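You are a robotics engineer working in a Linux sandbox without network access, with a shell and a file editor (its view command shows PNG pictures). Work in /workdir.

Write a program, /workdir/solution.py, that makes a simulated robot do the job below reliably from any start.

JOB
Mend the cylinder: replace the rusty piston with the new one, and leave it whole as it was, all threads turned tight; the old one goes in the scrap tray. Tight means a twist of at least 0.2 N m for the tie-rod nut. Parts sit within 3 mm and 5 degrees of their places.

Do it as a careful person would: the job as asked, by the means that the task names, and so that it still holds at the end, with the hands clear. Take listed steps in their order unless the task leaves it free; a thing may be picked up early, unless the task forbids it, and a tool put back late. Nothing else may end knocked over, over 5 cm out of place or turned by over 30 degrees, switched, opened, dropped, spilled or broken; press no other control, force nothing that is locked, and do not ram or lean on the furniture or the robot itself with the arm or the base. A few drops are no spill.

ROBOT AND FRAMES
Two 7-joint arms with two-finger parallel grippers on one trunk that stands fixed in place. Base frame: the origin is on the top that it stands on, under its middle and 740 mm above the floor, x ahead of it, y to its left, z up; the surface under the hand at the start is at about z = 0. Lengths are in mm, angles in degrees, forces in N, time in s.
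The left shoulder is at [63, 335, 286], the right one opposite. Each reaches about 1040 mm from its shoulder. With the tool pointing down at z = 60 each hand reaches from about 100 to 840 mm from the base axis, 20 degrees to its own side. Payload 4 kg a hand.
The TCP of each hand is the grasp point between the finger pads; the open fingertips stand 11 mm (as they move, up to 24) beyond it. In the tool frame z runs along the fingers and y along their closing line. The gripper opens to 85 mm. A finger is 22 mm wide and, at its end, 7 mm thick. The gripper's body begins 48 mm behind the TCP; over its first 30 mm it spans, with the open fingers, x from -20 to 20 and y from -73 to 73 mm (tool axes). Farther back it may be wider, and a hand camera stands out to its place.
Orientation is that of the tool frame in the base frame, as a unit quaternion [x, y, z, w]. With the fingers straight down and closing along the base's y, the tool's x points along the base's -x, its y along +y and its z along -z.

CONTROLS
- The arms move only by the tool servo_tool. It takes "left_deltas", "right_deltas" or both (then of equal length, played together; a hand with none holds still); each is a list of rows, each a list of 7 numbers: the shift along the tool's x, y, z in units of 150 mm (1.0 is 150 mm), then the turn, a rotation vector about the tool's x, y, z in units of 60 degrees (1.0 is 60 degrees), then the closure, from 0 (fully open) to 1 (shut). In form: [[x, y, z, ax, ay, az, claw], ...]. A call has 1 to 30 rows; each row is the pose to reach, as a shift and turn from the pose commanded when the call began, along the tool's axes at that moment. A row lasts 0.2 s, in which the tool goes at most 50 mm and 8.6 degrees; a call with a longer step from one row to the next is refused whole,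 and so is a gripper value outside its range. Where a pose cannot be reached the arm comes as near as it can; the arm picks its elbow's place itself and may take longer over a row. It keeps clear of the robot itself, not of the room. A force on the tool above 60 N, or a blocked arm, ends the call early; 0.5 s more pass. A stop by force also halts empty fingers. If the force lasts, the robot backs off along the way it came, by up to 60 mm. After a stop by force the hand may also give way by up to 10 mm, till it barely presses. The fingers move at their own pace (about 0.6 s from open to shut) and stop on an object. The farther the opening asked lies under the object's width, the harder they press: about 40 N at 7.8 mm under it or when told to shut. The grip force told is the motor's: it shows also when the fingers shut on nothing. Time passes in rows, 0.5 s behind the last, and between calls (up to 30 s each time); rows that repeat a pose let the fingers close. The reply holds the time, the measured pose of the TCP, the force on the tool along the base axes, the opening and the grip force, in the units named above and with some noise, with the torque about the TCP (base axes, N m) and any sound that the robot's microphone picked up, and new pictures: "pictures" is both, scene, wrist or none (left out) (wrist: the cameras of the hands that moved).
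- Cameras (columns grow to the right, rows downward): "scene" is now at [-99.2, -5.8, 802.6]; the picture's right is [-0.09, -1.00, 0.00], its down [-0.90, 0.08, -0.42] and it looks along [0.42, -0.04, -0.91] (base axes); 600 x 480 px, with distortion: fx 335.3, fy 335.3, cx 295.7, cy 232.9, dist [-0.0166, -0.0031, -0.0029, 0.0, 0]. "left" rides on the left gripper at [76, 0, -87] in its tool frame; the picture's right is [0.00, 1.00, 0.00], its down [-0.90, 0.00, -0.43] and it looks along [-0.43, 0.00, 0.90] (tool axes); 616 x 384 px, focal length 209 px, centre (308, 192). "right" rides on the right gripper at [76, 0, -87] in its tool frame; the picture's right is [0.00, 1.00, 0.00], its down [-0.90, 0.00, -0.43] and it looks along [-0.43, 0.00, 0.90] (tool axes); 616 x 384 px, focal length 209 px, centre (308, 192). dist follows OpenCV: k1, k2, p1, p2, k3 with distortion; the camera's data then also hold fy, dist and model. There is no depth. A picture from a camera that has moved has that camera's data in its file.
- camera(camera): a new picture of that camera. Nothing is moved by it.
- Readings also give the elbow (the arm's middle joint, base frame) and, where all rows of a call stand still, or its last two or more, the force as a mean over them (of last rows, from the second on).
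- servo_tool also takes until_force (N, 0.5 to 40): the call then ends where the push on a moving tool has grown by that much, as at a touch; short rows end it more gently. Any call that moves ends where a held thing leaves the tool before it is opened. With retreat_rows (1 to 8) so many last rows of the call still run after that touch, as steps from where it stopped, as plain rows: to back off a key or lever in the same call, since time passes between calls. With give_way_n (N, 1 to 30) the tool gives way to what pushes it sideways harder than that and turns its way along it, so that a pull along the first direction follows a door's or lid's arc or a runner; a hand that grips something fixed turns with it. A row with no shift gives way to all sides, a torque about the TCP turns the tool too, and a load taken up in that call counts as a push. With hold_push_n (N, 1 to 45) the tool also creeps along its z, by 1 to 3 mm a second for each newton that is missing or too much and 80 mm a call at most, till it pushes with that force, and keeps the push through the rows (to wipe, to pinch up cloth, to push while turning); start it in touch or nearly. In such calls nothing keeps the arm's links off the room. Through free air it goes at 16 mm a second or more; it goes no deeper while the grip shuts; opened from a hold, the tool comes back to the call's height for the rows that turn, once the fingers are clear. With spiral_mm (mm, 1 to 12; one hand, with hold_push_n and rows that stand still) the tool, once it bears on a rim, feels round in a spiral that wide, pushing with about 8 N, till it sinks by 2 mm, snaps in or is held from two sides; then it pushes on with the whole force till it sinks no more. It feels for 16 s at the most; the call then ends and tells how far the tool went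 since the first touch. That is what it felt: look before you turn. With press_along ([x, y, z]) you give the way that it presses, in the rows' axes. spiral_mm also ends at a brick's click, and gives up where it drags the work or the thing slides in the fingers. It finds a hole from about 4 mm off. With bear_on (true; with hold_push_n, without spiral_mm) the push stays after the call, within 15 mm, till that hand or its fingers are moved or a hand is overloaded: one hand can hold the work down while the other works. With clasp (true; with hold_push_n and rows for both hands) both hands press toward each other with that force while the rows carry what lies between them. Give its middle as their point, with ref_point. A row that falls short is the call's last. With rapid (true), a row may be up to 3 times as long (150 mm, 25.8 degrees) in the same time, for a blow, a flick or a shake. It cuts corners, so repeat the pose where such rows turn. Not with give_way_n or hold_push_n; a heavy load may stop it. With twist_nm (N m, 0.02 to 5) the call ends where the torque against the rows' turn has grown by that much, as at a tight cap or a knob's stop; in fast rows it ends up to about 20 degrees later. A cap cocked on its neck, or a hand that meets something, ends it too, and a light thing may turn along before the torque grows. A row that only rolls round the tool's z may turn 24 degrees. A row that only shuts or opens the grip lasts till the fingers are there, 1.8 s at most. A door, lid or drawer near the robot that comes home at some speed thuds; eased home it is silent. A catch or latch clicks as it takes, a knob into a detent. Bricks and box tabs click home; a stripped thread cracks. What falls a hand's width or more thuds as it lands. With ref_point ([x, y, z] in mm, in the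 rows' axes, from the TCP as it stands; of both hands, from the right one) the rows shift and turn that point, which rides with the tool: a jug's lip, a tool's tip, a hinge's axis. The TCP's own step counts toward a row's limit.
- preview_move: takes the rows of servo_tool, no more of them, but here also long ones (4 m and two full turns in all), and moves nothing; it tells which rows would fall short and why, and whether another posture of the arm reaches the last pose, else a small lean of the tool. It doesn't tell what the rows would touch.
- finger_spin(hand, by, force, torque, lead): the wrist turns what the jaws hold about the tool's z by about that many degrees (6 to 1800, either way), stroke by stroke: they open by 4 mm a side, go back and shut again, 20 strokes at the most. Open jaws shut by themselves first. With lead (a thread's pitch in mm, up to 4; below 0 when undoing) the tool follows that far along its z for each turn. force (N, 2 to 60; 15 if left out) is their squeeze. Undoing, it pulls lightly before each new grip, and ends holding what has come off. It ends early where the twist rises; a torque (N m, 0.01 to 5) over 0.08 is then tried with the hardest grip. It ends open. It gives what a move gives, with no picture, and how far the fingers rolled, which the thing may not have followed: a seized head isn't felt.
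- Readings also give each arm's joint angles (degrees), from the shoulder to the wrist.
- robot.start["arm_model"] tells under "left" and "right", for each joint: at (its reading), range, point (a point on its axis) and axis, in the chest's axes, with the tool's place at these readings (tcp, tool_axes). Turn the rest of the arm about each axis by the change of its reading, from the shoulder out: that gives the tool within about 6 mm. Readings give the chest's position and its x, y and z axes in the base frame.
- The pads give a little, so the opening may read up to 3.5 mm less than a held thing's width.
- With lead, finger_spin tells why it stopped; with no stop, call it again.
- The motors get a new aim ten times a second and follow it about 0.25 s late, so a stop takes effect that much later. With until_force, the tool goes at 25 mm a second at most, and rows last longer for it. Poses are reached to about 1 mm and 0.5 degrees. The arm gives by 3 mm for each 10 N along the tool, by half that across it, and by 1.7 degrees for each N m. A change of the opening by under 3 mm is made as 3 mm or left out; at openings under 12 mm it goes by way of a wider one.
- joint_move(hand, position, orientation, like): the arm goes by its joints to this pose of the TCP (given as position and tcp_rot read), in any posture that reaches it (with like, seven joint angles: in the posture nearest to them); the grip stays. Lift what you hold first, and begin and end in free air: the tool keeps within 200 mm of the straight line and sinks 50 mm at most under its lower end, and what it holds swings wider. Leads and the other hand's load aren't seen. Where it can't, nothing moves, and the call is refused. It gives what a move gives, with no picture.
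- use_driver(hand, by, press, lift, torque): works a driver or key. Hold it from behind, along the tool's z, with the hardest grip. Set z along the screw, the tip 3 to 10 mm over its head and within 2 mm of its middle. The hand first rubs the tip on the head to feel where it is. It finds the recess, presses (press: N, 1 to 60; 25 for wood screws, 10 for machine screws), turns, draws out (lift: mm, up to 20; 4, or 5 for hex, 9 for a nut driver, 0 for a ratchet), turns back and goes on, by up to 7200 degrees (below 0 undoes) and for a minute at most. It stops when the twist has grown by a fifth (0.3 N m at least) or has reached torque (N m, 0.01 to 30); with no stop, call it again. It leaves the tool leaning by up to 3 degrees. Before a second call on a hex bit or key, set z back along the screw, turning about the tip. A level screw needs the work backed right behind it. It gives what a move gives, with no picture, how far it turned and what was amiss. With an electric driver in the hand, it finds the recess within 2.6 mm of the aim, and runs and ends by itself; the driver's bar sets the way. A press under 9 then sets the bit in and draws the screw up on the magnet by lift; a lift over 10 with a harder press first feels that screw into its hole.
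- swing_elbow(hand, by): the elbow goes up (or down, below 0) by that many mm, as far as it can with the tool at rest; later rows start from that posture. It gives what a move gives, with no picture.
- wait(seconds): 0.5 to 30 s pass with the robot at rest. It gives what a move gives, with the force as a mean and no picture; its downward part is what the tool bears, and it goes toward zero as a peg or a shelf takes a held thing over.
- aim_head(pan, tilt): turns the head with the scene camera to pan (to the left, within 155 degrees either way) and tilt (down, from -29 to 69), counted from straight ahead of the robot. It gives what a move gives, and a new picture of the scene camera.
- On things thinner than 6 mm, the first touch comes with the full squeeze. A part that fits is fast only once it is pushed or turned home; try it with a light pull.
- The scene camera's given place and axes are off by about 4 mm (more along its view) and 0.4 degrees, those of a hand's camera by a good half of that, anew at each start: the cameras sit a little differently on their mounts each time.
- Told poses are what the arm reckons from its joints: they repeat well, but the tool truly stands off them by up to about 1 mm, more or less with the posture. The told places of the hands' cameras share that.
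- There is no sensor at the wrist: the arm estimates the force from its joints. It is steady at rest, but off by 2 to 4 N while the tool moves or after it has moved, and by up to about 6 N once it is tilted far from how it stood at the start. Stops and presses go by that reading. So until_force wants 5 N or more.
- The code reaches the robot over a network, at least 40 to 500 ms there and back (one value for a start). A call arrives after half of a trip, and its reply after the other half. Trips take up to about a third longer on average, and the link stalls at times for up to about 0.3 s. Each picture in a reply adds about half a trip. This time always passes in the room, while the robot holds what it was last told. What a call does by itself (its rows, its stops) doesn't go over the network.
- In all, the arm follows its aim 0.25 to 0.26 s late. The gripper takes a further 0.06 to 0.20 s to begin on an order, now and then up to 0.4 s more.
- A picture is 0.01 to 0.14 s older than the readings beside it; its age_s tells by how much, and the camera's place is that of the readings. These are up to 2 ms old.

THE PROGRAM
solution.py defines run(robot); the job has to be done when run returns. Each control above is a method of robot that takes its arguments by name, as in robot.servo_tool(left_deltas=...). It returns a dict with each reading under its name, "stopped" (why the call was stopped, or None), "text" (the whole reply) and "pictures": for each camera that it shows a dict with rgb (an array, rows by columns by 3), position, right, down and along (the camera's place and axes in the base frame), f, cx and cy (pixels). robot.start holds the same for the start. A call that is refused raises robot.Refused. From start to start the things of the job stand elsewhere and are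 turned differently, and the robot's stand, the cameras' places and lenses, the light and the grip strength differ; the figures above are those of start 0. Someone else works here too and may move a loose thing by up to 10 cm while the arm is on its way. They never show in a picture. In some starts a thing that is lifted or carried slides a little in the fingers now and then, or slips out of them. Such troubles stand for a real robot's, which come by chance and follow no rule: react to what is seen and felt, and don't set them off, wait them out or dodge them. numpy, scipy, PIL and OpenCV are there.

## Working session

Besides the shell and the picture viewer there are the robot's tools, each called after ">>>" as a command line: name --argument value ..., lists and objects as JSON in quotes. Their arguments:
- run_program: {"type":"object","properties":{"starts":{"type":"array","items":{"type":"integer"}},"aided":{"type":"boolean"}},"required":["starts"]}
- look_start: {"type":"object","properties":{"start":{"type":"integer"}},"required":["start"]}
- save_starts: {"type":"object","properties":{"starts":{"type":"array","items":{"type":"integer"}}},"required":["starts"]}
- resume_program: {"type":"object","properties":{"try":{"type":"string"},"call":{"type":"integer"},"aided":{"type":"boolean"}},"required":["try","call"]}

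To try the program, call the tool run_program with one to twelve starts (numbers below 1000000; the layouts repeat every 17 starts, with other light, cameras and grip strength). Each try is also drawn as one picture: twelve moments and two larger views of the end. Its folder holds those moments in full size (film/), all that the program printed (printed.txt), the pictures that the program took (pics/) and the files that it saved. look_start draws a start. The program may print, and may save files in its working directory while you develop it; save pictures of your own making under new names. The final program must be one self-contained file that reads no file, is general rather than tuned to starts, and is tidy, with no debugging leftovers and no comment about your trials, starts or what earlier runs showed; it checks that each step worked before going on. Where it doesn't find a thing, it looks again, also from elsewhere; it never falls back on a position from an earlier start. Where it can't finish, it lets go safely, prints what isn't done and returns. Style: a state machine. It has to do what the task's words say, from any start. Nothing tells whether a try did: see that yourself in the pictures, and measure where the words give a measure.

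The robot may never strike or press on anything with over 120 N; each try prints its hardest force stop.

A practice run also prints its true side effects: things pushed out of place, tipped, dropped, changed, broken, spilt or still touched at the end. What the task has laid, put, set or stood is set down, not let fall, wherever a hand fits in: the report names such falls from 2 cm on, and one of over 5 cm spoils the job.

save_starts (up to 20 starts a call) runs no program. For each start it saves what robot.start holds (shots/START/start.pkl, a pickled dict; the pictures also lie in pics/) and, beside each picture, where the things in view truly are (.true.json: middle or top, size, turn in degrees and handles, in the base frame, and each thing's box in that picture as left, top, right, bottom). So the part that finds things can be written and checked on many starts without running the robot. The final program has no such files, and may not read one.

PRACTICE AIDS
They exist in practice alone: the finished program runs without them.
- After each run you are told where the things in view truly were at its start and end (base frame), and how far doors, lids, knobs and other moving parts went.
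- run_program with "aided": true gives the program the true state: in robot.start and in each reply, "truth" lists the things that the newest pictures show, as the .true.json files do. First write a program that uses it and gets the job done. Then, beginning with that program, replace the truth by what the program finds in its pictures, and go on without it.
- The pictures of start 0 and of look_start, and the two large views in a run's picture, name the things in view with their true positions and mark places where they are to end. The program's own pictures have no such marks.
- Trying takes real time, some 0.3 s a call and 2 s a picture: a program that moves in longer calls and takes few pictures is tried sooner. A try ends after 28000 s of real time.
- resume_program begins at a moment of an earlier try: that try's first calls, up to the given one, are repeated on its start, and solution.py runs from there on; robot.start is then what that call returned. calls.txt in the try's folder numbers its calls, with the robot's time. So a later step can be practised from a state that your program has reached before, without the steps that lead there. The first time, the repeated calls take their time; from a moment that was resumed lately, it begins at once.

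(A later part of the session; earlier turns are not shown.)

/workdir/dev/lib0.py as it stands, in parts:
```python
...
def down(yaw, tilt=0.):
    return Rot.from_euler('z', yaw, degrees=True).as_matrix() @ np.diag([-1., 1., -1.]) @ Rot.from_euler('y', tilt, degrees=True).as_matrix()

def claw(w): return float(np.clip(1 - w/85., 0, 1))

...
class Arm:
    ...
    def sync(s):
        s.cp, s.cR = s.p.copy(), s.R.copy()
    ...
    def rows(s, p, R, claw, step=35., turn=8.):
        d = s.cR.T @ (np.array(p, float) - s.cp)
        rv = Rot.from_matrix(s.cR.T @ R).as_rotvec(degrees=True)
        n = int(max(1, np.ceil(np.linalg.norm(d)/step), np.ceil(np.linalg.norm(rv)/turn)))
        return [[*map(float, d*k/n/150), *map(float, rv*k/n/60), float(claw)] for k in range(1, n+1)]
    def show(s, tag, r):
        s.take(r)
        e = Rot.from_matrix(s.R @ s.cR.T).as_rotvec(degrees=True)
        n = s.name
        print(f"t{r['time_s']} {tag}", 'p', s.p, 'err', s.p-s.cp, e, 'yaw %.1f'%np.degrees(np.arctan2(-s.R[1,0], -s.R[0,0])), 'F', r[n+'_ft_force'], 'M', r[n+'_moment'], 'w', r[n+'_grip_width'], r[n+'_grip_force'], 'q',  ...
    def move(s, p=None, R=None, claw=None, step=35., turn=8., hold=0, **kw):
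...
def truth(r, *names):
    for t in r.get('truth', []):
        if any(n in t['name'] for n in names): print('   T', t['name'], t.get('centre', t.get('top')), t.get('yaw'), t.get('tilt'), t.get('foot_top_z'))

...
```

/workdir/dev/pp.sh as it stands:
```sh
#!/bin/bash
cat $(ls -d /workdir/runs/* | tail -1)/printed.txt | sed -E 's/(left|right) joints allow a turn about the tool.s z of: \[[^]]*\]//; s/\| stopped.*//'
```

```bash
cd /workdir; dev/pp.sh | sed 's/ q \[[^]]*\]//; s/the force on the tool changed.*/FORCE/' | cut -c1-250; tail -1 $(ls -d /workdir/runs/* | tail -1)/calls.txt
```

```text
t476.7 move p [ 223.9 -239.6  140.1] err [-0.1  0.4  0.1] [-0.08  0.08 -0.08] yaw 89.9 F [-1.5, -1.0, 1.0] M [0.22, -0.4, 0.23] w 40.0 0.0 None 
t480.1 move p [ 224.  -239.7  140.4] err [0.  0.3 0.4] [-0.11 -0.01 -0.24] yaw -170.2 F [-0.9, 0.0, 0.3] M [-0.01, -0.14, 0.03] w 40.0 0.1 None 
t481.4 move p [ 183.7 -279.6  140. ] err [-0.3  0.4  0. ] [-0.09 -0.24 -0.24] yaw -170.2 F [0.6, 0.0, -0.8] M [0.14, 0.15, 0.25] w 40.0 0.1 None 
t483.2 move p [ 184.  -279.7   95.4] err [ 0.   0.3 -0.6] [-0.11 -0.01 -0.24] yaw -170.2 F [-1.8, -0.7, 1.7] M [0.12, -0.3, 0.21] w 40.0 0.1 None 
t485.2 move p [ 184.1 -279.9   95.7] err [ 0.1  0.1 -0.3] [-0.11 -0.01 -0.24] yaw -170.2 F [-1.5, -1.5, 1.4] M [0.2, -0.3, 0.21] w 16.0 39.7 None 
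t486.9 move p [ 184.1 -279.1  130. ] err [0.1 0.9 0. ] [-0.11 -0.01 -0.24] yaw -170.2 F [-1.2, 0.6, -4.3] M [-0.01, -0.23, 0.15] w 16.0 39.8 None 
t488.1 move p [ 183.9 -279.7  149.6] err [ -0.1   0.3 -65.4] [-0.11 -0.01 -0.24] yaw -170.2 F [-0.8, -0.2, -2.1] M [0.11, 0.0, 0.09] w 16.0 39.8 None left hand out of reach, approached as far as the arm can: row 1 (row 1: the arm would meet the other
   T new piston [184.0, -280.0, 104.0] 142.0 0 [54.0, 154.0]
t490.9 move p [ 247.6 -120.4  151.3] err [ -6.4  -9.4 -63.7] [-2.3   1.06 -2.26] yaw 117.8 F [-8.4, -17.6, -7.6] M [-0.62, 0.3, -0.46] w 16.8 39.4 None 
   T new piston [257.0, -145.0, 115.0] 35.0 51 [53.0, 178.0]
t492.5 move p [ 256.8 -114.5  118.5] err [  0.3  -3.5 -61.5] [-0.92  0.   -0.93] yaw 119.1 F [-2.0, -6.5, 1.9] M [-0.04, -0.19, 0.05] w 15.6 39.9 None 
t493.9 move p [ 256.7 -114.6  118.6] err [  0.2  -3.6 -41.4] [-0.77  0.05 -1.02] yaw 119.0 F [-0.9, -1.6, -1.9] M [0.22, -0.18, 0.08] w 15.6 40.0 stopped in row 3 (left hand): FORCE
t495.1 move p [ 256.2 -110.6  179.8] err [-0.3  0.4 -0.2] [0.21 0.14 0.1 ] yaw 119.1 F [-1.9, -0.2, -3.9] M [0.06, -0.34, 0.24] w 15.6 39.4 None 
t496.4 move p [ 253.8 -109.1  179.9] err [-0.2  0.3 -0.1] [-0.12 -0.2   0.1 ] yaw 119.1 F [-1.1, -0.6, -4.0] M [0.26, -0.18, 0.06] w 15.6 40.0 None 
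t498.4 move p [ 253.7 -109.2  174.8] err [-0.3  0.2 14.8] [-0.43 -0.28 -0.06] yaw 118.9 F [-1.8, -0.9, -1.9] M [0.02, -0.16, 0.11] w 15.6 40.4 stopped in row 6 (left hand): FORCE
t499.5 move p [ 253.6 -108.7  178.8] err [-0.4  0.7 -1.2] [0.31 0.08 0.31] yaw 119.2 F [-0.9, 0.7, -5.4] M [0.3, 0.02, 0.21] w 15.6 39.9 None 
t500.8 move p [ 254.9 -110.2  179.6] err [-0.1  0.8 -0.4] [ 0.26 -0.02  0.16] yaw 119.1 F [-1.5, 0.0, -2.9] M [0.23, -0.06, 0.21] w 15.6 39.7 None 
t502.9 move p [ 254.5 -111.6  172.9] err [-0.5 -0.6 12.9] [-0.1   0.06 -0.  ] yaw 118.9 F [-0.5, -1.1, -1.1] M [0.13, -0.02, 0.16] w 15.6 40.2 stopped in row 6 (left hand): FORCE
t503.9 move p [ 255.7 -110.2  180.7] err [0.7 0.8 0.7] [0.57 0.06 0.16] yaw 119.1 F [-1.8, 1.0, -4.0] M [0.12, -0.14, 0.01] w 15.6 39.9 None 
t505.1 move p [ 254.5 -110.4  180.3] err [0.5 0.6 0.3] [0.57 0.06 0.06] yaw 119.0 F [-0.4, -0.7, -3.2] M [0.39, -0.09, 0.17] w 15.6 40.3 None 
t507.2 move p [ 254.1 -110.5  173.4] err [ 0.1  0.5 13.4] [-0.04  0.15 -0.26] yaw 118.7 F [-2.1, -0.9, -0.3] M [0.09, -0.26, 0.13] w 15.6 40.0 stopped in row 6 (left hand): FORCE
t508.3 move p [ 254.7 -110.5  179.4] err [ 0.7  0.5 -0.6] [0.47 0.13 0.67] yaw 119.3 F [-1.8, -0.3, -4.1] M [0.21, -0.25, 0.19] w 15.6 39.4 None 
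t509.5 move p [ 256.4 -109.3  175.4] err [-0.1  0.7 -0.6] [0.47 0.13 0.67] yaw 119.3 F [-0.7, 0.2, -2.9] M [0.09, -0.14, 0.06] w 15.6 40.1 None 
t516.4 spiral p [ 260.3 -119.9  110.1] err [  3.8  -9.9 -65.9] [-6.52 -3.36 -1.63] yaw 117.0 F [-0.9, -0.1, -1.1] M [0.02, -0.27, 0.29] w 15.6 39.7 stopped in row 5 (left hand): it sank and bears again, or is held from two sides; the commanded pose i
   T new piston [275.0, -150.0, 83.0] 30.0 71 [33.0, 134.0]
t518.2 move p [ 260.1 -119.4  114.4] err [-0.2  0.5 -0.6] [-0.14  0.23  0.14] yaw 117.2 F [-1.4, -0.4, -3.2] M [0.25, -0.21, 0.15] w 15.6 39.7 None 
   T new piston [275.0, -150.0, 87.0] 30.0 71 [37.0, 138.0]
t520.1 move p [ 260.2 -120.1  115.2] err [-0.1 -0.2  0.2] [-0.14  0.23  0.14] yaw 117.2 F [-1.7, 0.1, -0.6] M [0.15, -0.25, 0.14] w 40.0 0.0 None 
t521.6 move p [ 253.9 -110.6  200.2] err [-0.1  0.4  0.2] [-0.14  0.23  0.14] yaw 117.2 F [-1.1, 0.4, 0.2] M [-0.01, -0.18, 0.11] w 40.0 0.1 None 
   T new piston [296.0, -236.0, 50.0] 25.0 0 [0.0, 100.0]
t523.9 move p [370.3  40.8 198.9] err [ 0.3  0.8 -1.1] [-0.49  0.32  0.  ] yaw 90.0 F [-1.9, -1.2, 0.2] M [0.13, -0.42, 0.1] w 46.0 0.1 None 
t525.9 move p [369.8  39.7  45. ] err [-0.2 -0.3 -1. ] [-0.08  0.24  0.08] yaw 90.1 F [-0.9, 0.3, 1.1] M [-0.02, -0.26, 0.01] w 46.0 0.2 None 
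t527.8 move p [369.7  39.6  45.2] err [-0.3 -0.4 -0.8] [-0.08  0.24  0.08] yaw 90.1 F [-0.8, -0.3, 1.1] M [-0.07, -0.2, -0.04] w 32.0 39.7 None 
t529.2 move p [369.5  40.1  68.9] err [-0.5  0.1 -1.1] [-0.08  0.24  0.08] yaw 90.1 F [-1.9, 0.1, -5.9] M [0.13, -0.38, 0.03] w 32.0 39.4 None 
t530.9 move p [369.6  40.8 188.8] err [-0.4  0.8 -1.2] [-0.08  0.24  0.08] yaw 90.1 F [-0.1, 0.1, -4.4] M [0.06, -0.02, 0.08] w 32.0 40.2 None 
t532.9 move p [ 254.2 -111.   189.1] err [ 0.2  0.  -0.9] [-0.08  0.24  0.08] yaw 90.1 F [0.1, -0.3, -2.3] M [0.06, -0.12, 0.12] w 32.0 39.6 None 
   T new piston [296.0, -236.0, 50.0] 25.0 0 [0.0, 100.0]
   T cylinder head [247.0, -111.0, 159.0] -90.0 0 [141.0, 177.0]
t534.3 move p [ 256.3 -111.   182. ] err [-0.2  0.   0. ] [-0.08  0.24  0.08] yaw 90.1 F [-1.7, 0.3, -2.5] M [0.14, -0.33, 0.09] w 32.0 39.9 None 
t538.2 move p [ 256.9 -111.   147.3] err [ 0.4  0.  33.3] [-0.08  0.24  0.08] yaw 90.1 F [-1.7, 1.0, -3.2] M [0.05, -0.34, 0.3] w 32.0 39.6 stopped in row 15 (left hand): FORCE
t539.8 move p [ 256.  -110.8  182.5] err [-0.5  0.2  0.5] [0. 0. 0.] yaw 90.1 F [-1.7, -0.6, -5.0] M [0.24, -0.32, 0.17] w 32.0 39.7 None 
t541.1 move p [ 253.5 -109.   182.2] err [-0.5  0.4  0.2] [-0.08  0.24  0.08] yaw 90.1 F [-0.2, -0.2, -4.3] M [0.12, -0.01, 0.15] w 32.0 39.8 None 
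t546.6 move p [ 253.4 -109.9  122. ] err [-0.6 -0.5  8. ] [-0.24  0.24  0.16] yaw 90.2 F [-1.6, -1.4, -0.4] M [0.02, -0.43, 0.26] w 32.0 40.4 stopped in row 23 (left hand): FORCE
t548.8 move p [ 254.2 -108.9  182.5] err [0.2 0.5 0.5] [ 0.16  0.   -0.  ] yaw 90.2 F [-0.9, -0.1, -4.4] M [0.12, -0.17, 0.14] w 32.0 40.0 None 
t550.0 move p [ 254.9 -110.1  181.9] err [-0.1  0.9 -0.1] [-0.08 -0.24  0.16] yaw 90.2 F [-1.3, 0.7, -3.7] M [-0.07, -0.18, 0.17] w 32.0 40.1 None 
t555.5 move p [ 254.9 -110.5  122.3] err [-0.1  0.5  8.3] [0.41 0.08 0.16] yaw 90.2 F [-2.5, -0.8, -1.5] M [0.09, -0.27, 0.11] w 32.0 40.5 stopped in row 23 (left hand): FORCE
t557.7 move p [ 255.2 -110.4  181.8] err [ 0.2  0.6 -0.2] [-0.16 -0.48 -0.49] yaw 89.7 F [-1.5, 0.6, -4.4] M [0.04, -0.32, 0.24] w 32.0 39.6 None 
t559.0 move p [ 254.1 -110.4  181.5] err [ 0.1  0.6 -0.5] [-0.23 -0.41 -0.56] yaw 91.9 F [-0.5, 1.0, -4.3] M [-0.06, -0.13, 0.05] w 32.0 40.0 None 
t562.7 move p [ 253.7 -110.8  145.8] err [-0.3  0.2 31.8] [-0.07 -0.41 -0.8 ] yaw 91.7 F [-0.7, -0.1, -5.4] M [0.15, -0.28, 0.0] w 32.0 39.6 stopped in row 15 (left hand): FORCE
t564.4 move p [ 254.7 -111.   182.9] err [0.7 0.  0.9] [-0.   -0.    0.49] yaw 92.2 F [-2.1, -0.1, -4.0] M [0.02, -0.26, 0.15] w 32.0 40.2 None 
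t565.7 move p [ 254.9 -111.   182.1] err [0.9 0.  0.1] [-0.    0.16  0.5 ] yaw 91.7 F [-0.8, 0.6, -4.4] M [0.01, -0.22, 0.09] w 32.0 39.4 None 
t571.1 move p [ 254.2 -111.   122.1] err [0.2 0.  8.1] [-0.    0.16  0.5 ] yaw 91.7 F [-1.5, 0.1, -0.7] M [0.22, -0.17, 0.11] w 32.0 39.8 stopped in row 23 (left hand): FORCE
t573.2 move p [ 254.2 -110.8  182.9] err [0.2 0.2 0.9] [0. 0. 0.] yaw 91.7 F [-1.0, 1.1, -5.3] M [-0.2, -0.26, -0.01] w 32.0 40.0 None 
t574.5 move p [ 254.6 -110.9  182. ] err [0.6 0.1 0. ] [0.   0.16 0.16] yaw 90.2 F [-1.9, -0.1, -5.4] M [0.01, -0.36, 0.03] w 32.0 40.3 None 
t579.9 move p [ 253.9 -111.2  122.1] err [-0.1 -0.2  8.1] [0.   0.16 0.16] yaw 90.2 F [-1.9, 0.6, -1.2] M [-0.03, -0.29, 0.23] w 32.0 40.0 stopped in row 23 (left hand): FORCE
t582.0 move p [ 254.2 -111.2  182.2] err [ 0.2 -0.2  0.2] [0. 0. 0.] yaw 90.2 F [-1.2, -0.2, -4.5] M [0.04, -0.14, 0.06] w 32.0 39.9 None 
t587.4 move p [ 254.4 -111.   122.2] err [0.4 0.  8.2] [0. 0. 0.] yaw 90.2 F [-1.7, -0.8, -2.3] M [0.27, -0.43, 0.08] w 32.0 39.9 stopped in row 23 (left hand): FORCE
   T new piston [296.0, -236.0, 50.0] 25.0 0 [0.0, 100.0]
   T cylinder head [247.0, -111.0, 92.0] -90.0 0 [74.0, 110.0]
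t589.2 move p [ 254.4 -111.2  122.2] err [ 0.  -0.2  0. ] [0. 0. 0.] yaw 90.2 F [-1.3, 0.0, 0.4] M [0.09, -0.31, 0.06] w 46.4 0.1 None 
t590.5 move p [ 253.7 -110.7  170.4] err [-0.3  0.3  0.4] [-0.16 -0.16  0.  ] yaw 90.2 F [-1.3, -0.3, -1.8] M [0.07, -0.3, 0.0] w 46.4 0.0 None 
   T new piston [296.0, -236.0, 50.0] 25.0 0 [0.0, 100.0]
   T cylinder head [247.0, -111.0, 92.0] -90.0 0 [74.0, 110.0]
180 590.5 s servo_tool
```

```bash
cd /workdir; cat dev/lib0.py > solution.py; cat >> solution.py <<'EOF'

def run(robot):
    a = Arm(robot, 'left'); a.claw = claw(40)
    C = np.array([254., -111, 0]); P = np.array([184., -280, 0])
    a.move(P+[40,40,140], down(90))
    a.move(P+[40,40,140], down(190))
    a.move(P+[0,0,140])
    a.move(P+[0,0,96], step=15, hold=1)
    a.move(claw=1, hold=2)
    a.move(P+[0,0,130], step=10)
    r = robot.preview_move(left_deltas=a.rows(P+[0,0,215], a.cR, 1, step=20)); print({k:v for k,v in r.items() if k!='pictures'})
    a.move(P+[50,30,130])
    a.move(P+[50,30,215], pictures='wrist'); truth(a.r, 'new')
    a.move(C+[0,0,215], down(120), pictures='wrist'); truth(a.r, 'new')
    for off in ([3,0],[0,2.2],[1.6,0],[0,1.0],[0,0]):
        a.move(C+[*off,182], hold=1)
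        a.move(C+[*off,150], step=2, until_force=7)
        a.move(C+[*off,182], step=5)
    a.move(C+[3,1,178], hold=1)
    r = robot.servo_tool(left_deltas=[[0,0,0,0,0,0,1]]*5, hold_push_n=10, spiral_mm=5); a.show('spiral', r); a.sync(); print(r['text'])
    truth(robot.camera(camera='left'), 'new')
    a.move([*a.cp[:2],115], step=3, until_force=12, pictures='wrist'); truth(a.r, 'new')
    a.move(claw=claw(40), hold=1)
    a.move(C+[0,0,200], pictures='wrist'); truth(a.r, 'new')
    H = np.array([370., 40, 0])
    a.move(H+[0,0,200], down(90), claw=claw(46))
    a.move(H+[0,0,46], hold=1)
    a.move(claw=1, hold=2)
    a.move(H+[0,0,70], step=10)
    a.move(H+[0,0,190]); a.move(C+[0,0,190], pictures='wrist'); truth(a.r, 'new', 'head')
    for off, yaw in (([3,0],90),([0,2.2],90),([1.6,0],90),([0,1],90),([0,0],93)):
        a.move(C+[*off,186], down(yaw), hold=1)
        a.move(C+[*off,114], step=3, until_force=9)
        if yaw==93: break
        a.move(C+[*off,186], step=10)
    a.move(C+[0,0,a.cp[2]-1], down(88), turn=0.5)
    a.move(C+[0,0,114], down(90), step=3, until_force=9, pictures='wrist'); truth(a.r, 'new', 'head')
    a.move(claw=claw(46), hold=1)
    a.move(C+[0,0,170], pictures='wrist'); truth(a.r, 'new', 'head')
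EOF
```

```text
(no output)
```

>>> resume_program --try "runs/008_start0" --call 127 --aided true

```text
start 0: the program ran to its end; ended at 606 s after 55 calls; force stops 0; side effects: none; picture: runs/010_start0/film.png
truly, at the start (base frame, mm): new piston middle [184.0, -280.0, 50.0], turned 142.0 degrees; cylinder head middle [247.0, -111.0, 92.0], turned -90.0 degrees; tie-rod nut middle [223.0, -80.0, 108.0], turned -90.0 degrees; tie-rod nut middle [223.0, -142.0, 108.0], turned -90.0 degrees; tie-rod nut middle [285.0, -80.0, 108.0], turned -90.0 degrees; tie-rod nut middle [285.0, -142.0, 108.0], turned -90.0 degrees; rusty piston middle [254.0, -111.0, 80.0], turned -90.0 degrees; scrap tray top [224.0, 152.0, 4.0], turned -62.0 degrees; cylinder leaflet middle [582.0, -111.0, 133.0], turned -93.0 degrees; black solenoid middle [369.0, -371.0, 16.0], turned -93.0 degrees; stock carton middle [599.0, 206.0, 45.0], turned -91.0 degrees; green solenoid middle [389.0, -491.0, 16.0], turned -99.0 degrees; stock carton middle [599.0, -428.0, 50.0], turned -89.0 degrees; stock carton middle [599.0, -608.0, 65.0], turned -90.0 degrees
truly, at the end (base frame, mm): new piston middle [254.0, -111.0, 80.0], turned 72.0 degrees; cylinder head middle [247.0, -111.0, 92.0], turned -90.0 degrees; tie-rod nut middle [380.0, -100.0, 14.0], turned -5.0 degrees; tie-rod nut middle [380.0, -51.0, 14.0], turned -137.0 degrees; tie-rod nut middle [380.0, -201.0, 14.0], turned -136.0 degrees; tie-rod nut middle [381.0, -151.0, 14.0], turned -138.0 degrees; rusty piston middle [245.0, 142.0, 54.0], turned -88.0 degrees; scrap tray top [224.0, 152.0, 4.0], turned -62.0 degrees; scrap tray middle [224.0, 152.0, 15.0], turned -62.0 degrees; black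 solenoid middle [369.0, -371.0, 16.0], turned -93.0 degrees; cylinder leaflet middle [582.0, -111.0, 133.0], turned -93.0 degrees; green solenoid middle [389.0, -491.0, 16.0], turned -99.0 degrees; stock carton middle [599.0, -428.0, 50.0], turned -89.0 degrees; stock carton middle [599.0, -608.0, 65.0], turned -90.0 degrees
4.4, 61.8, 36.4] None left joints allow a turn about the tool's z of: [200.0, -200.0]
t594.6 move p [ 254.2 -111.6  186. ] err [ 0.2 -0.6  0. ] [ 0.17 -0.48 -0.08] yaw 92.9 F [-1.4, 0.5, -4.4] M [0.01, -0.24, 0.23] w 32.0 40.2 q [83.7, 31.1, 26.8, 90.5, -14.7, 62.0, 33.9] None left joints allow a turn about the tool's z of: [210.0, -200.0]
t598.7 move p [ 254.4 -111.7  146.7] err [ 0.4 -0.7 32.7] [-0.07 -0.25 -0.25] yaw 92.8 F [-1.3, 1.0, -1.8] M [0.02, -0.28, 0.17] w 32.0 39.9 q [82.1, 33.8, 24.8, 94.0, -16.3, 55.6, 35.3] stopped in row 16 (left hand): the force on the tool changed by as much as was asked; the commanded pose now lies on the row's line, as far along as the tool got left joints allow a turn about the tool's z of: [210.0, -190.0] | stopped in row 16 (left hand): the force on the tool changed by as much as was asked; the commanded pose now lies on the row's line, as far along as the tool got
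t601.5 move p [ 253.8 -110.7  146.3] err [-0.2  0.3  0.6] [-0.25 -0.4   0.54] yaw 88.5 F [-1.2, 0.8, -0.5] M [0.09, -0.36, 0.17] w 32.0 39.5 q [81.5, 33.5, 23.5, 94.3, -15.2, 55.1, 38.7] None left joints allow a turn about the tool's z of: [200.0, -200.0]
t603.0 move p [ 253.5 -110.4  146. ] err [-0.5  0.6 32. ] [-0.08 -0.57 -1.46] yaw 88.5 F [-1.5, 0.1, -2.4] M [0.2, -0.45, 0.16] w 32.0 39.7 q [81.6, 33.4, 23.5, 94.4, -15.0, 55.0, 38.4] stopped in row 3 (left hand): the force on the tool changed by as much as was asked; the commanded pose now lies on the row's line, as far along as the tool got left joints allow a turn about the tool's z of: [200.0, -200.0] | stopped in row 3 (left hand): the force on the tool changed by as much as was asked; the commanded pose now lies on the row's line, as far along as the tool got
   T new piston [254.0, -112.0, 80.0] 72.0 0 [30.0, 130.0]
   T cylinder head [247.0, -112.0, 117.0] -91.0 1 [98.0, 135.0]
t604.6 move p [ 253.8 -111.3  146. ] err [ 0.3 -0.9  0. ] [0.09 0.57 0.  ] yaw 88.5 F [-1.7, 0.2, 0.1] M [0.08, -0.31, 0.04] w 46.4 0.1 q [81.2, 33.7, 23.2, 93.9, -15.3, 55.6, 38.8] None left joints allow a turn about the tool's z of: [200.0, -200.0]
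t605.6 move p [ 254.7 -112.3  170.4] err [ 0.7 -1.3  0.4] [ 0.01  0.49 -0.  ] yaw 88.5 F [-1.6, 0.7, -2.0] M [0.09, -0.32, 0.04] w 46.4 0.0 q [81.3, 31.9, 23.5, 91.8, -14.2, 59.2, 37.9] None left joints allow a turn about the tool's z of: [200.0, -210.0]
   T new piston [254.0, -111.0, 80.0] 72.0 0 [30.0, 130.0]
   T cylinder head [247.0, -111.0, 92.0] -90.0 0 [74.0, 110.0]
```

```bash
cd /workdir; dev/pp.sh | grep -v "^left_\|^right_\|^chest\|^head\|^time" | sed 's/ q \[[^]]*\]//; s/the force on the tool changed.*/FORCE/; s/ M \[[^]]*\]//' | cut -c1-900 | tail -n +6
```

```text
t486.5 move p [ 184.2 -279.7  129.6] err [ 0.2  0.3 -0.4] [-0.1  -0.12 -0.24] yaw -170.2 F [-1.1, 0.9, -3.6] w 16.0 39.9 None 
{'stopped': None, 'text': 'left hand would fall short: row 2, 3, 4, 5 (row 2: the arm would meet the other arm; short by 14.0 mm and 0.0 degrees; no clear posture reaches the last pose from here; it does with the tool turned by [-15.0, -3.0, 0.0] degrees about the base axes)', 'left hand would fall short': 'row 2, 3, 4, 5 (row 2: the arm would meet the other arm; short by 14.0 mm and 0.0 degrees; no clear posture reaches the last pose from here; it does with the tool turned by [-15.0, -3.0, 0.0] degrees about the base axes)', 'truth': [{'name': 'new piston', 'centre': [184.0, -280.0, 83.0], 'size': [62.0, 62.0, 100.0], 'yaw': 142.0, 'tilt': 0, 'foot_top_z': [33.0, 133.0]}, {'name': 'cylinder head', 'centre': [363.0, 40.0, 18.0], 'size': [84.0, 98.0, 36.0], 'yaw': -90.0, 'tilt': 0, 'foot_top_z': [0.0, 36.0]}, {'name': 'tie-rod nut', 'centre': [380.0, -100.0, 14.0], 'size': [25.0, 25.0, 28
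t488.1 move p [ 233.9 -249.4  130.1] err [-0.1  0.6  0.1] [-0.12  0.1  -0.24] yaw -170.2 F [-1.7, -0.3, -2.4] w 16.0 39.9 None 
t489.6 move p [ 234.2 -249.8  215.1] err [0.2 0.2 0.1] [-0.1  -0.12 -0.24] yaw -170.2 F [-1.0, -0.3, -2.8] w 16.0 39.9 None 
   T new piston [234.0, -250.0, 169.0] 142.0 0 [119.0, 219.0]
t492.4 move p [ 254.4 -111.2  215.2] err [ 0.4 -0.2  0.2] [-0.16 -0.04 -0.26] yaw 119.7 F [-1.6, -0.8, -2.8] w 16.0 39.7 None 
   T new piston [254.0, -111.0, 169.0] 72.0 0 [119.0, 219.0]
t493.8 move p [ 257.  -110.6  181.8] err [ 0.   0.4 -0.2] [-0.06 -0.1  -0.26] yaw 119.7 F [-0.9, -0.3, -2.3] w 16.0 40.1 None 
t497.9 move p [ 255.8 -111.4  149.5] err [-1.2 -0.4 -0.5] [-0.18  0.37 -0.26] yaw 119.7 F [-4.3, 0.0, -0.5] w 16.0 39.9 None 
t500.1 move p [ 257.8 -110.6  182.6] err [0.8 0.4 0.6] [-0.06 -0.1  -0.26] yaw 119.7 F [-1.3, 1.1, -3.9] w 16.0 40.1 None 
t501.4 move p [ 254.4 -109.2  181.8] err [ 0.4 -0.4 -0.2] [-0.06 -0.1  -0.26] yaw 119.7 F [0.4, -1.0, -3.4] w 16.0 39.7 None 
t505.5 move p [ 253.6 -108.8  150.5] err [-0.4  0.   0.5] [-0.47 -0.13 -0.26] yaw 119.7 F [-1.0, -3.3, -0.5] w 16.0 39.9 None 
t507.7 move p [ 254.2 -109.   182.5] err [ 0.2 -0.2  0.5] [-0.06 -0.1  -0.16] yaw 119.8 F [-0.6, -1.5, -4.5] w 16.0 39.4 None 
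t509.0 move p [ 255.8 -110.6  181.7] err [ 0.2  0.4 -0.3] [ 0.04 -0.16 -0.16] yaw 119.8 F [-1.0, 0.4, -3.8] w 16.0 40.1 None 
t511.7 move p [ 255.2 -110.5  168.5] err [-0.4  0.5 18.5] [ 0.07  0.35 -0.26] yaw 119.7 F [-1.4, 0.2, -3.5] w 16.0 39.3 stopped in row 9 (left hand): FORCE
t513.1 move p [ 256.  -111.8  182.4] err [ 0.4 -0.8  0.4] [ 0.03 -0.41 -0.  ] yaw 119.7 F [-1.4, 0.6, -4.4] w 16.0 39.6 None 
t514.4 move p [ 255.3 -110.4  181.9] err [ 1.3 -0.4 -0.1] [ 0.03 -0.41 -0.  ] yaw 119.7 F [-0.9, 0.1, -4.0] w 16.0 39.9 None 
t518.6 move p [ 254.2 -110.6  149.7] err [ 0.2 -0.6 -0.3] [ 0.03 -0.41 -0.  ] yaw 119.7 F [-1.0, -0.2, -2.1] w 16.0 40.0 None 
t520.9 move p [ 254.3 -110.6  182. ] err [ 0.3 -0.6  0. ] [ 0.03 -0.41 -0.  ] yaw 119.7 F [-1.3, 0.6, -4.2] w 16.0 39.7 None 
t522.1 move p [ 254.3 -111.6  182.3] err [ 0.3 -0.6  0.3] [ 0.03 -0.41 -0.  ] yaw 119.7 F [-1.1, 0.2, -4.3] w 16.0 40.1 None 
t526.5 move p [ 254.6 -111.2  150.1] err [ 0.6 -0.2  0.1] [ 0.03 -0.41 -0.  ] yaw 119.7 F [-1.1, -0.3, -2.3] w 16.0 40.4 None 
t528.8 move p [ 254.4 -111.7  182.6] err [ 0.4 -0.7  0.6] [ 0.03 -0.41 -0.  ] yaw 119.7 F [-1.5, -0.1, -5.1] w 16.0 39.5 None 
t530.1 move p [ 257.2 -110.7  177.7] err [ 0.2 -0.7 -0.3] [ 0.03 -0.41 -0.  ] yaw 119.7 F [-1.3, 1.0, -2.1] w 16.0 39.6 None 
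t543.5 spiral p [ 251.1 -109.   127.8] err [ -5.9   1.  -50.2] [-0.66 -1.6   1.59] yaw 121.3 F [-0.4, -0.7, -1.7] w 16.0 39.9 stopped in row 5 (left hand): it sank and bears again, or is held from two sides; the commanded pose is now the measured one  | the left tool went since the first touch: [-4.7, 1.9, 1.1] 

the left tool went since the first touch: [-4.7, 1.9, 1.1]
stopped in row 5 (left hand): it sank and bears again, or is held from two sides; the commanded pose is now the measured one
   T new piston [252.0, -110.0, 82.0] 73.0 3 [29.0, 134.0]
t545.7 move p [ 252.5 -110.7  126.6] err [ 1.4 -1.7 11.6] [-0.42 -0.29 -0.  ] yaw 121.3 F [0.2, -0.7, -2.2] w 16.0 40.0 stopped in row 5 (left hand): FORCE
   T new piston [253.0, -111.0, 80.0] 73.0 1 [30.0, 131.0]
t547.5 move p [ 251.1 -109.4  126.8] err [-1.4  1.3  0.2] [ 0.45 -0.12  0.11] yaw 121.4 F [-0.8, -0.1, -0.6] w 40.0 0.0 None 
t549.0 move p [ 252.5 -109.9  200.2] err [-1.5  1.1  0.2] [ 0.36 -0.07  0.01] yaw 121.3 F [-1.5, -0.4, -1.5] w 40.0 0.0 None 
   T new piston [254.0, -111.0, 80.0] 73.0 0 [30.0, 130.0]
t551.2 move p [368.5  40.6 201. ] err [-1.5  0.6  1. ] [ 0.41  0.24 -0.32] yaw 89.7 F [-1.9, -1.0, -0.2] w 46.0 0.2 None 
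t553.3 move p [368.4  41.7  47. ] err [-1.6  1.7  1. ] [ 0.57  0.24 -0.08] yaw 89.9 F [-0.1, -0.6, 0.4] w 46.0 0.1 None 
t555.1 move p [368.8  41.7  47.5] err [-1.2  1.7  1.5] [ 0.57  0.08 -0.08] yaw 89.9 F [0.0, 1.2, 4.4] w 32.0 40.1 None 
t556.6 move p [368.7  41.5  71.1] err [-1.3  1.5  1.1] [ 0.49 -0.   -0.16] yaw 89.8 F [-0.7, 0.9, -6.5] w 32.0 39.4 None 
t558.4 move p [368.8  40.6 191.1] err [-1.2  0.6  1.1] [ 0.65 -0.   -0.16] yaw 89.8 F [-1.0, -0.1, -4.9] w 32.0 40.0 None 
t560.6 move p [ 252.  -110.5  189.9] err [-2.   0.5 -0.1] [ 0.49  0.16 -0.16] yaw 89.8 F [-0.8, 0.3, -3.7] w 32.0 39.6 None 
   T new piston [254.0, -111.0, 80.0] 73.0 0 [30.0, 130.0]
   T cylinder head [245.0, -112.0, 160.0] -90.0 0 [142.0, 179.0]
t562.0 move p [ 255.7 -110.5  186. ] err [-1.3  0.5  0. ] [ 0.49 -0.   -0.16] yaw 89.8 F [-1.9, 0.5, -2.9] w 32.0 40.0 None 
t567.6 move p [ 254.8 -109.5  121.6] err [-2.2  1.5  7.6] [0.49 0.16 0.  ] yaw 90.0 F [-2.9, 0.8, -1.3] w 32.0 39.2 stopped in row 24 (left hand): FORCE
t569.9 move p [ 258.1 -111.3  186. ] err [ 1.1 -0.3  0. ] [-0.   -0.16 -0.16] yaw 89.8 F [-0.6, 0.1, -4.8] w 32.0 39.4 None 
t571.1 move p [ 255.2 -108.8  185.7] err [ 1.2  0.  -0.3] [ 0.    0.16 -0.08] yaw 89.9 F [-0.3, -1.8, -4.4] w 32.0 39.4 None 
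t576.8 move p [ 254.6 -109.5  121.3] err [ 0.6 -0.7  7.3] [ 0.    0.16 -0.08] yaw 89.9 F [-2.1, 0.4, -0.2] w 32.0 39.2 stopped in row 24 (left hand): FORCE
t579.1 move p [ 253.7 -108.   186.3] err [-0.3  0.8  0.3] [ 0.08 -0.08 -0.  ] yaw 89.9 F [-0.5, 0.1, -5.2] w 32.0 39.5 None 
t580.3 move p [ 255.5 -110.4  185.5] err [-0.1  0.6 -0.5] [ 0.08  0.08 -0.08] yaw 89.9 F [-1.9, 1.6, -4.4] w 32.0 39.7 None 
t584.4 move p [ 254.8 -109.7  145.8] err [-0.8  1.3 31.8] [-0.24  0.08 -0.16] yaw 89.8 F [-1.6, 1.2, -1.9] w 32.0 39.7 stopped in row 16 (left hand): FORCE
t586.2 move p [ 256.2 -111.9  186.6] err [ 0.6 -0.9  0.6] [-0.   -0.49  0.  ] yaw 89.8 F [-0.9, -0.2, -5.3] w 32.0 39.5 None 
t587.5 move p [ 254.6 -110.8  186.5] err [ 0.6 -0.8  0.5] [-0.24 -0.41 -0.16] yaw 89.8 F [-0.6, -0.3, -5.1] w 32.0 39.9 None 
t591.5 move p [ 254.6 -110.   145.9] err [ 0.6  0.  31.9] [ 0.16 -0.    0.08] yaw 90.1 F [-1.1, 1.2, -2.4] w 32.0 39.8 stopped in row 16 (left hand): FORCE
t593.3 move p [ 253.9 -110.9  186.3] err [-0.1 -0.9  0.3] [ 0.08 -0.41  0.08] yaw 90.2 F [-1.2, 0.4, -5.8] w 32.0 39.4 None 
t594.6 move p [ 254.2 -111.6  186. ] err [ 0.2 -0.6  0. ] [ 0.17 -0.48 -0.08] yaw 92.9 F [-1.4, 0.5, -4.4] w 32.0 40.2 None 
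t598.7 move p [ 254.4 -111.7  146.7] err [ 0.4 -0.7 32.7] [-0.07 -0.25 -0.25] yaw 92.8 F [-1.3, 1.0, -1.8] w 32.0 39.9 stopped in row 16 (left hand): FORCE
t601.5 move p [ 253.8 -110.7  146.3] err [-0.2  0.3  0.6] [-0.25 -0.4   0.54] yaw 88.5 F [-1.2, 0.8, -0.5] w 32.0 39.5 None 
t603.0 move p [ 253.5 -110.4  146. ] err [-0.5  0.6 32. ] [-0.08 -0.57 -1.46] yaw 88.5 F [-1.5, 0.1, -2.4] w 32.0 39.7 stopped in row 3 (left hand): FORCE
   T new piston [254.0, -112.0, 80.0] 72.0 0 [30.0, 130.0]
   T cylinder head [247.0, -112.0, 117.0] -91.0 1 [98.0, 135.0]
t604.6 move p [ 253.8 -111.3  146. ] err [ 0.3 -0.9  0. ] [0.09 0.57 0.  ] yaw 88.5 F [-1.7, 0.2, 0.1] w 46.4 0.1 None 
t605.6 move p [ 254.7 -112.3  170.4] err [ 0.7 -1.3  0.4] [ 0.01  0.49 -0.  ] yaw 88.5 F [-1.6, 0.7, -2.0] w 46.4 0.0 None 
   T new piston [254.0, -111.0, 80.0] 72.0 0 [30.0, 130.0]
   T cylinder head [247.0, -111.0, 92.0] -90.0 0 [74.0, 110.0]
```

```bash
cd /workdir; ls; ls dev runs; cat dev/lib0.py; cat dev/kin.py; cat dev/mont.py; cat dev/pp.sh
```

```text
dev
pics
runs
shots
solution.py
start0
dev:
kin.py
lib0.py
mont.py
pp.sh

runs:
002_start0
003_start0
004_start0
005_start0
006_start0
007_start0
008_start0
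009_start0
010_start0
import numpy as np, pickle, os, time
from scipy.spatial.transform import Rotation as Rot
from PIL import Image
np.set_printoptions(precision=2, suppress=True, linewidth=200)

def down(yaw, tilt=0.):
    return Rot.from_euler('z', yaw, degrees=True).as_matrix() @ np.diag([-1., 1., -1.]) @ Rot.from_euler('y', tilt, degrees=True).as_matrix()

def claw(w): return float(np.clip(1 - w/85., 0, 1))

def extra(r):
    known = ('time_s','left_','right_','chest','head pan')
    return ' | '.join(l for l in r['text'].split('\n') if not l.startswith(known))

class Arm:
    def __init__(s, robot, name):
        s.robot, s.name = robot, name
        s.take(robot.start); s.claw = 0.; s.sync()
    def sync(s):
        s.cp, s.cR = s.p.copy(), s.R.copy()
    def take(s, r):
        s.r = r
        s.p = np.array(r[s.name+'_position'], float)
        s.R = Rot.from_quat(r[s.name+'_tcp_rot']).as_matrix()
    def rows(s, p, R, claw, step=35., turn=8.):
        d = s.cR.T @ (np.array(p, float) - s.cp)
        rv = Rot.from_matrix(s.cR.T @ R).as_rotvec(degrees=True)
        n = int(max(1, np.ceil(np.linalg.norm(d)/step), np.ceil(np.linalg.norm(rv)/turn)))
        return [[*map(float, d*k/n/150), *map(float, rv*k/n/60), float(claw)] for k in range(1, n+1)]
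    def show(s, tag, r):
        s.take(r)
        e = Rot.from_matrix(s.R @ s.cR.T).as_rotvec(degrees=True)
        n = s.name
        print(f"t{r['time_s']} {tag}", 'p', s.p, 'err', s.p-s.cp, e, 'yaw %.1f'%np.degrees(np.arctan2(-s.R[1,0], -s.R[0,0])), 'F', r[n+'_ft_force'], 'M', r[n+'_moment'], 'w', r[n+'_grip_width'], r[n+'_grip_force'], 'q', r[n+'_joint angles'], r['stopped'], extra(r))
    def move(s, p=None, R=None, claw=None, step=35., turn=8., hold=0, **kw):
        R = s.cR if R is None else R
        p = s.cp if p is None else np.array(p, float)
        if claw is not None: s.claw = claw
        while True:
            rows = s.rows(p, R, s.claw, step, turn)
            if len(rows)+hold <= 30: break
            s.take(s.robot.servo_tool(**{s.name+'_deltas': rows[:25]}))
            s.cp = s.cp + s.cR @ np.array(rows[24][:3])*150
            s.cR = s.cR @ Rot.from_rotvec(np.array(rows[24][3:6])*60, degrees=True).as_matrix()
        rows += [rows[-1]]*hold
        r = s.robot.servo_tool(**{s.name+'_deltas': rows}, **kw)
        s.cp, s.cR = p.copy(), R.copy()
        s.show('move', r)
        if r['stopped']: s.sync()
        return r
    def joint(s, p, R, like=None):
        kw = {} if like is None else dict(like=[float(x) for x in like])
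        r = s.robot.joint_move(hand=s.name, position=[float(x) for x in p], orientation=[float(x) for x in Rot.from_matrix(R).as_quat()], **kw)
        s.cp, s.cR = np.array(p, float), R.copy()
        s.show('joint', r); return r
    def spin(s, **kw):
        r = s.robot.finger_spin(hand=s.name, **kw)
        s.show('spin %s'%kw, r); return r
def truth(r, *names):
    for t in r.get('truth', []):
        if any(n in t['name'] for n in names): print('   T', t['name'], t.get('centre', t.get('top')), t.get('yaw'), t.get('tilt'), t.get('foot_top_z'))

def play(a, steps, tag='play', **kw):
    """steps: list of (dz_up, dyaw, claw) absolute offsets from the commanded pose."""
    rows = [[0., 0., -dz/150, 0., 0., -dy/60, c] for dz, dy, c in steps]
    r = a.robot.servo_tool(**{a.name+'_deltas': rows}, **kw)
    dz, dy, c = steps[-1]
    a.cp = a.cp + [0, 0, dz]; a.cR = Rot.from_euler('z', dy, degrees=True).as_matrix() @ a.cR; a.claw = c
    a.show(tag, r)
    if r['stopped']: a.sync()
    return r
def roll(y0, y1, z0, z1, c, step=23.):
    n = int(np.ceil(abs(y1-y0)/step))
    return [(z0+(z1-z0)*k/n, y0+(y1-y0)*k/n, c) for k in range(1, n+1)]

OP = claw(33); CL = claw(16)
def undo(a, N, yaw0, S=200.):
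    L = S/360*1.25
    a.move([N[0], N[1], 170], down(yaw0), claw=claw(35), hold=1)
    a.move([N[0], N[1], 128], step=15, hold=1)
    for k in range(16):
        st = []; y0 = 0; z0 = 0
        if k:
            z0 = -pull; y0 = -S
            st += [(z0, 0, CL), (z0, 0, OP)] + roll(0, y0, z0, z0, OP)
        st += [(z0, y0, CL)]
        pull = 3 if (k+1)*S > 2000 else 0
        r = play(a, st + roll(y0, y0+S, z0, z0+L, CL) + [(z0+L+pull, y0+S, CL)]*(3 if pull else 0), 'undo%d'%k)
        if pull and a.cp[2]-a.p[2] < 1.2 and r[a.name+'_ft_force'][2] > -4: break
    a.move(a.cp+[0,0,30], step=10, pictures='wrist')
import numpy as np, pickle
from scipy.spatial.transform import Rotation as Rot
def fk(m,q):
    R=np.eye(3);t=np.zeros(3);pts=[];ax=[]
    for a,p,d in zip(np.array(m['axis']),np.array(m['point']),np.radians(np.array(q)-m['at'])):
        pts.append(R@p+t);ax.append(R@a)
        Q=Rot.from_rotvec(a/np.linalg.norm(a)*d).as_matrix()
        t=R@(p-Q@p)+t;R=R@Q
    return R@np.array(m['tcp'])+t, R@np.array(m['tool_axes']).T, np.array(pts), np.array(ax)
if __name__=='__main__':
    np.set_printoptions(precision=2,suppress=True)
    for s in (0,5):
        d=pickle.load(open(f'shots/{s}/start.pkl','rb'))
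        for h in ('left','right'):
            p,R,pts,ax=fk(d['arm_model'][h],np.zeros(7))
            print(h,p,R,np.c_[pts,ax],sep='\n')
import sys
from PIL import Image, ImageDraw
def mont(files, out, cols=2, scale=1.5, crop=None):
    ims=[]
    for f in files:
        im=Image.open(f).convert('RGB')
        if crop: im=im.crop(crop)
        im=im.resize((int(im.width*scale),int(im.height*scale)),Image.BICUBIC)
        ImageDraw.Draw(im).text((3,3),'/'.join(f.split('/')[-3:]),fill=(255,0,255))
        ims.append(im)
    w=max(i.width for i in ims);h=max(i.height for i in ims)
    W=Image.new('RGB',(w*cols,h*((len(ims)+cols-1)//cols)))
    for i,im in enumerate(ims): W.paste(im,((i%cols)*w,(i//cols)*h))
    W.save(out)
if __name__=='__main__':
    out,cols,scale,crop=sys.argv[1:5]
    mont(sys.argv[5:],out,int(cols),float(scale),None if crop=='-' else tuple(map(int,crop.split(','))))
#!/bin/bash
cat $(ls -d /workdir/runs/* | tail -1)/printed.txt | sed -E 's/(left|right) joints allow a turn about the tool.s z of: \[[^]]*\]//; s/\| stopped.*//' 
```

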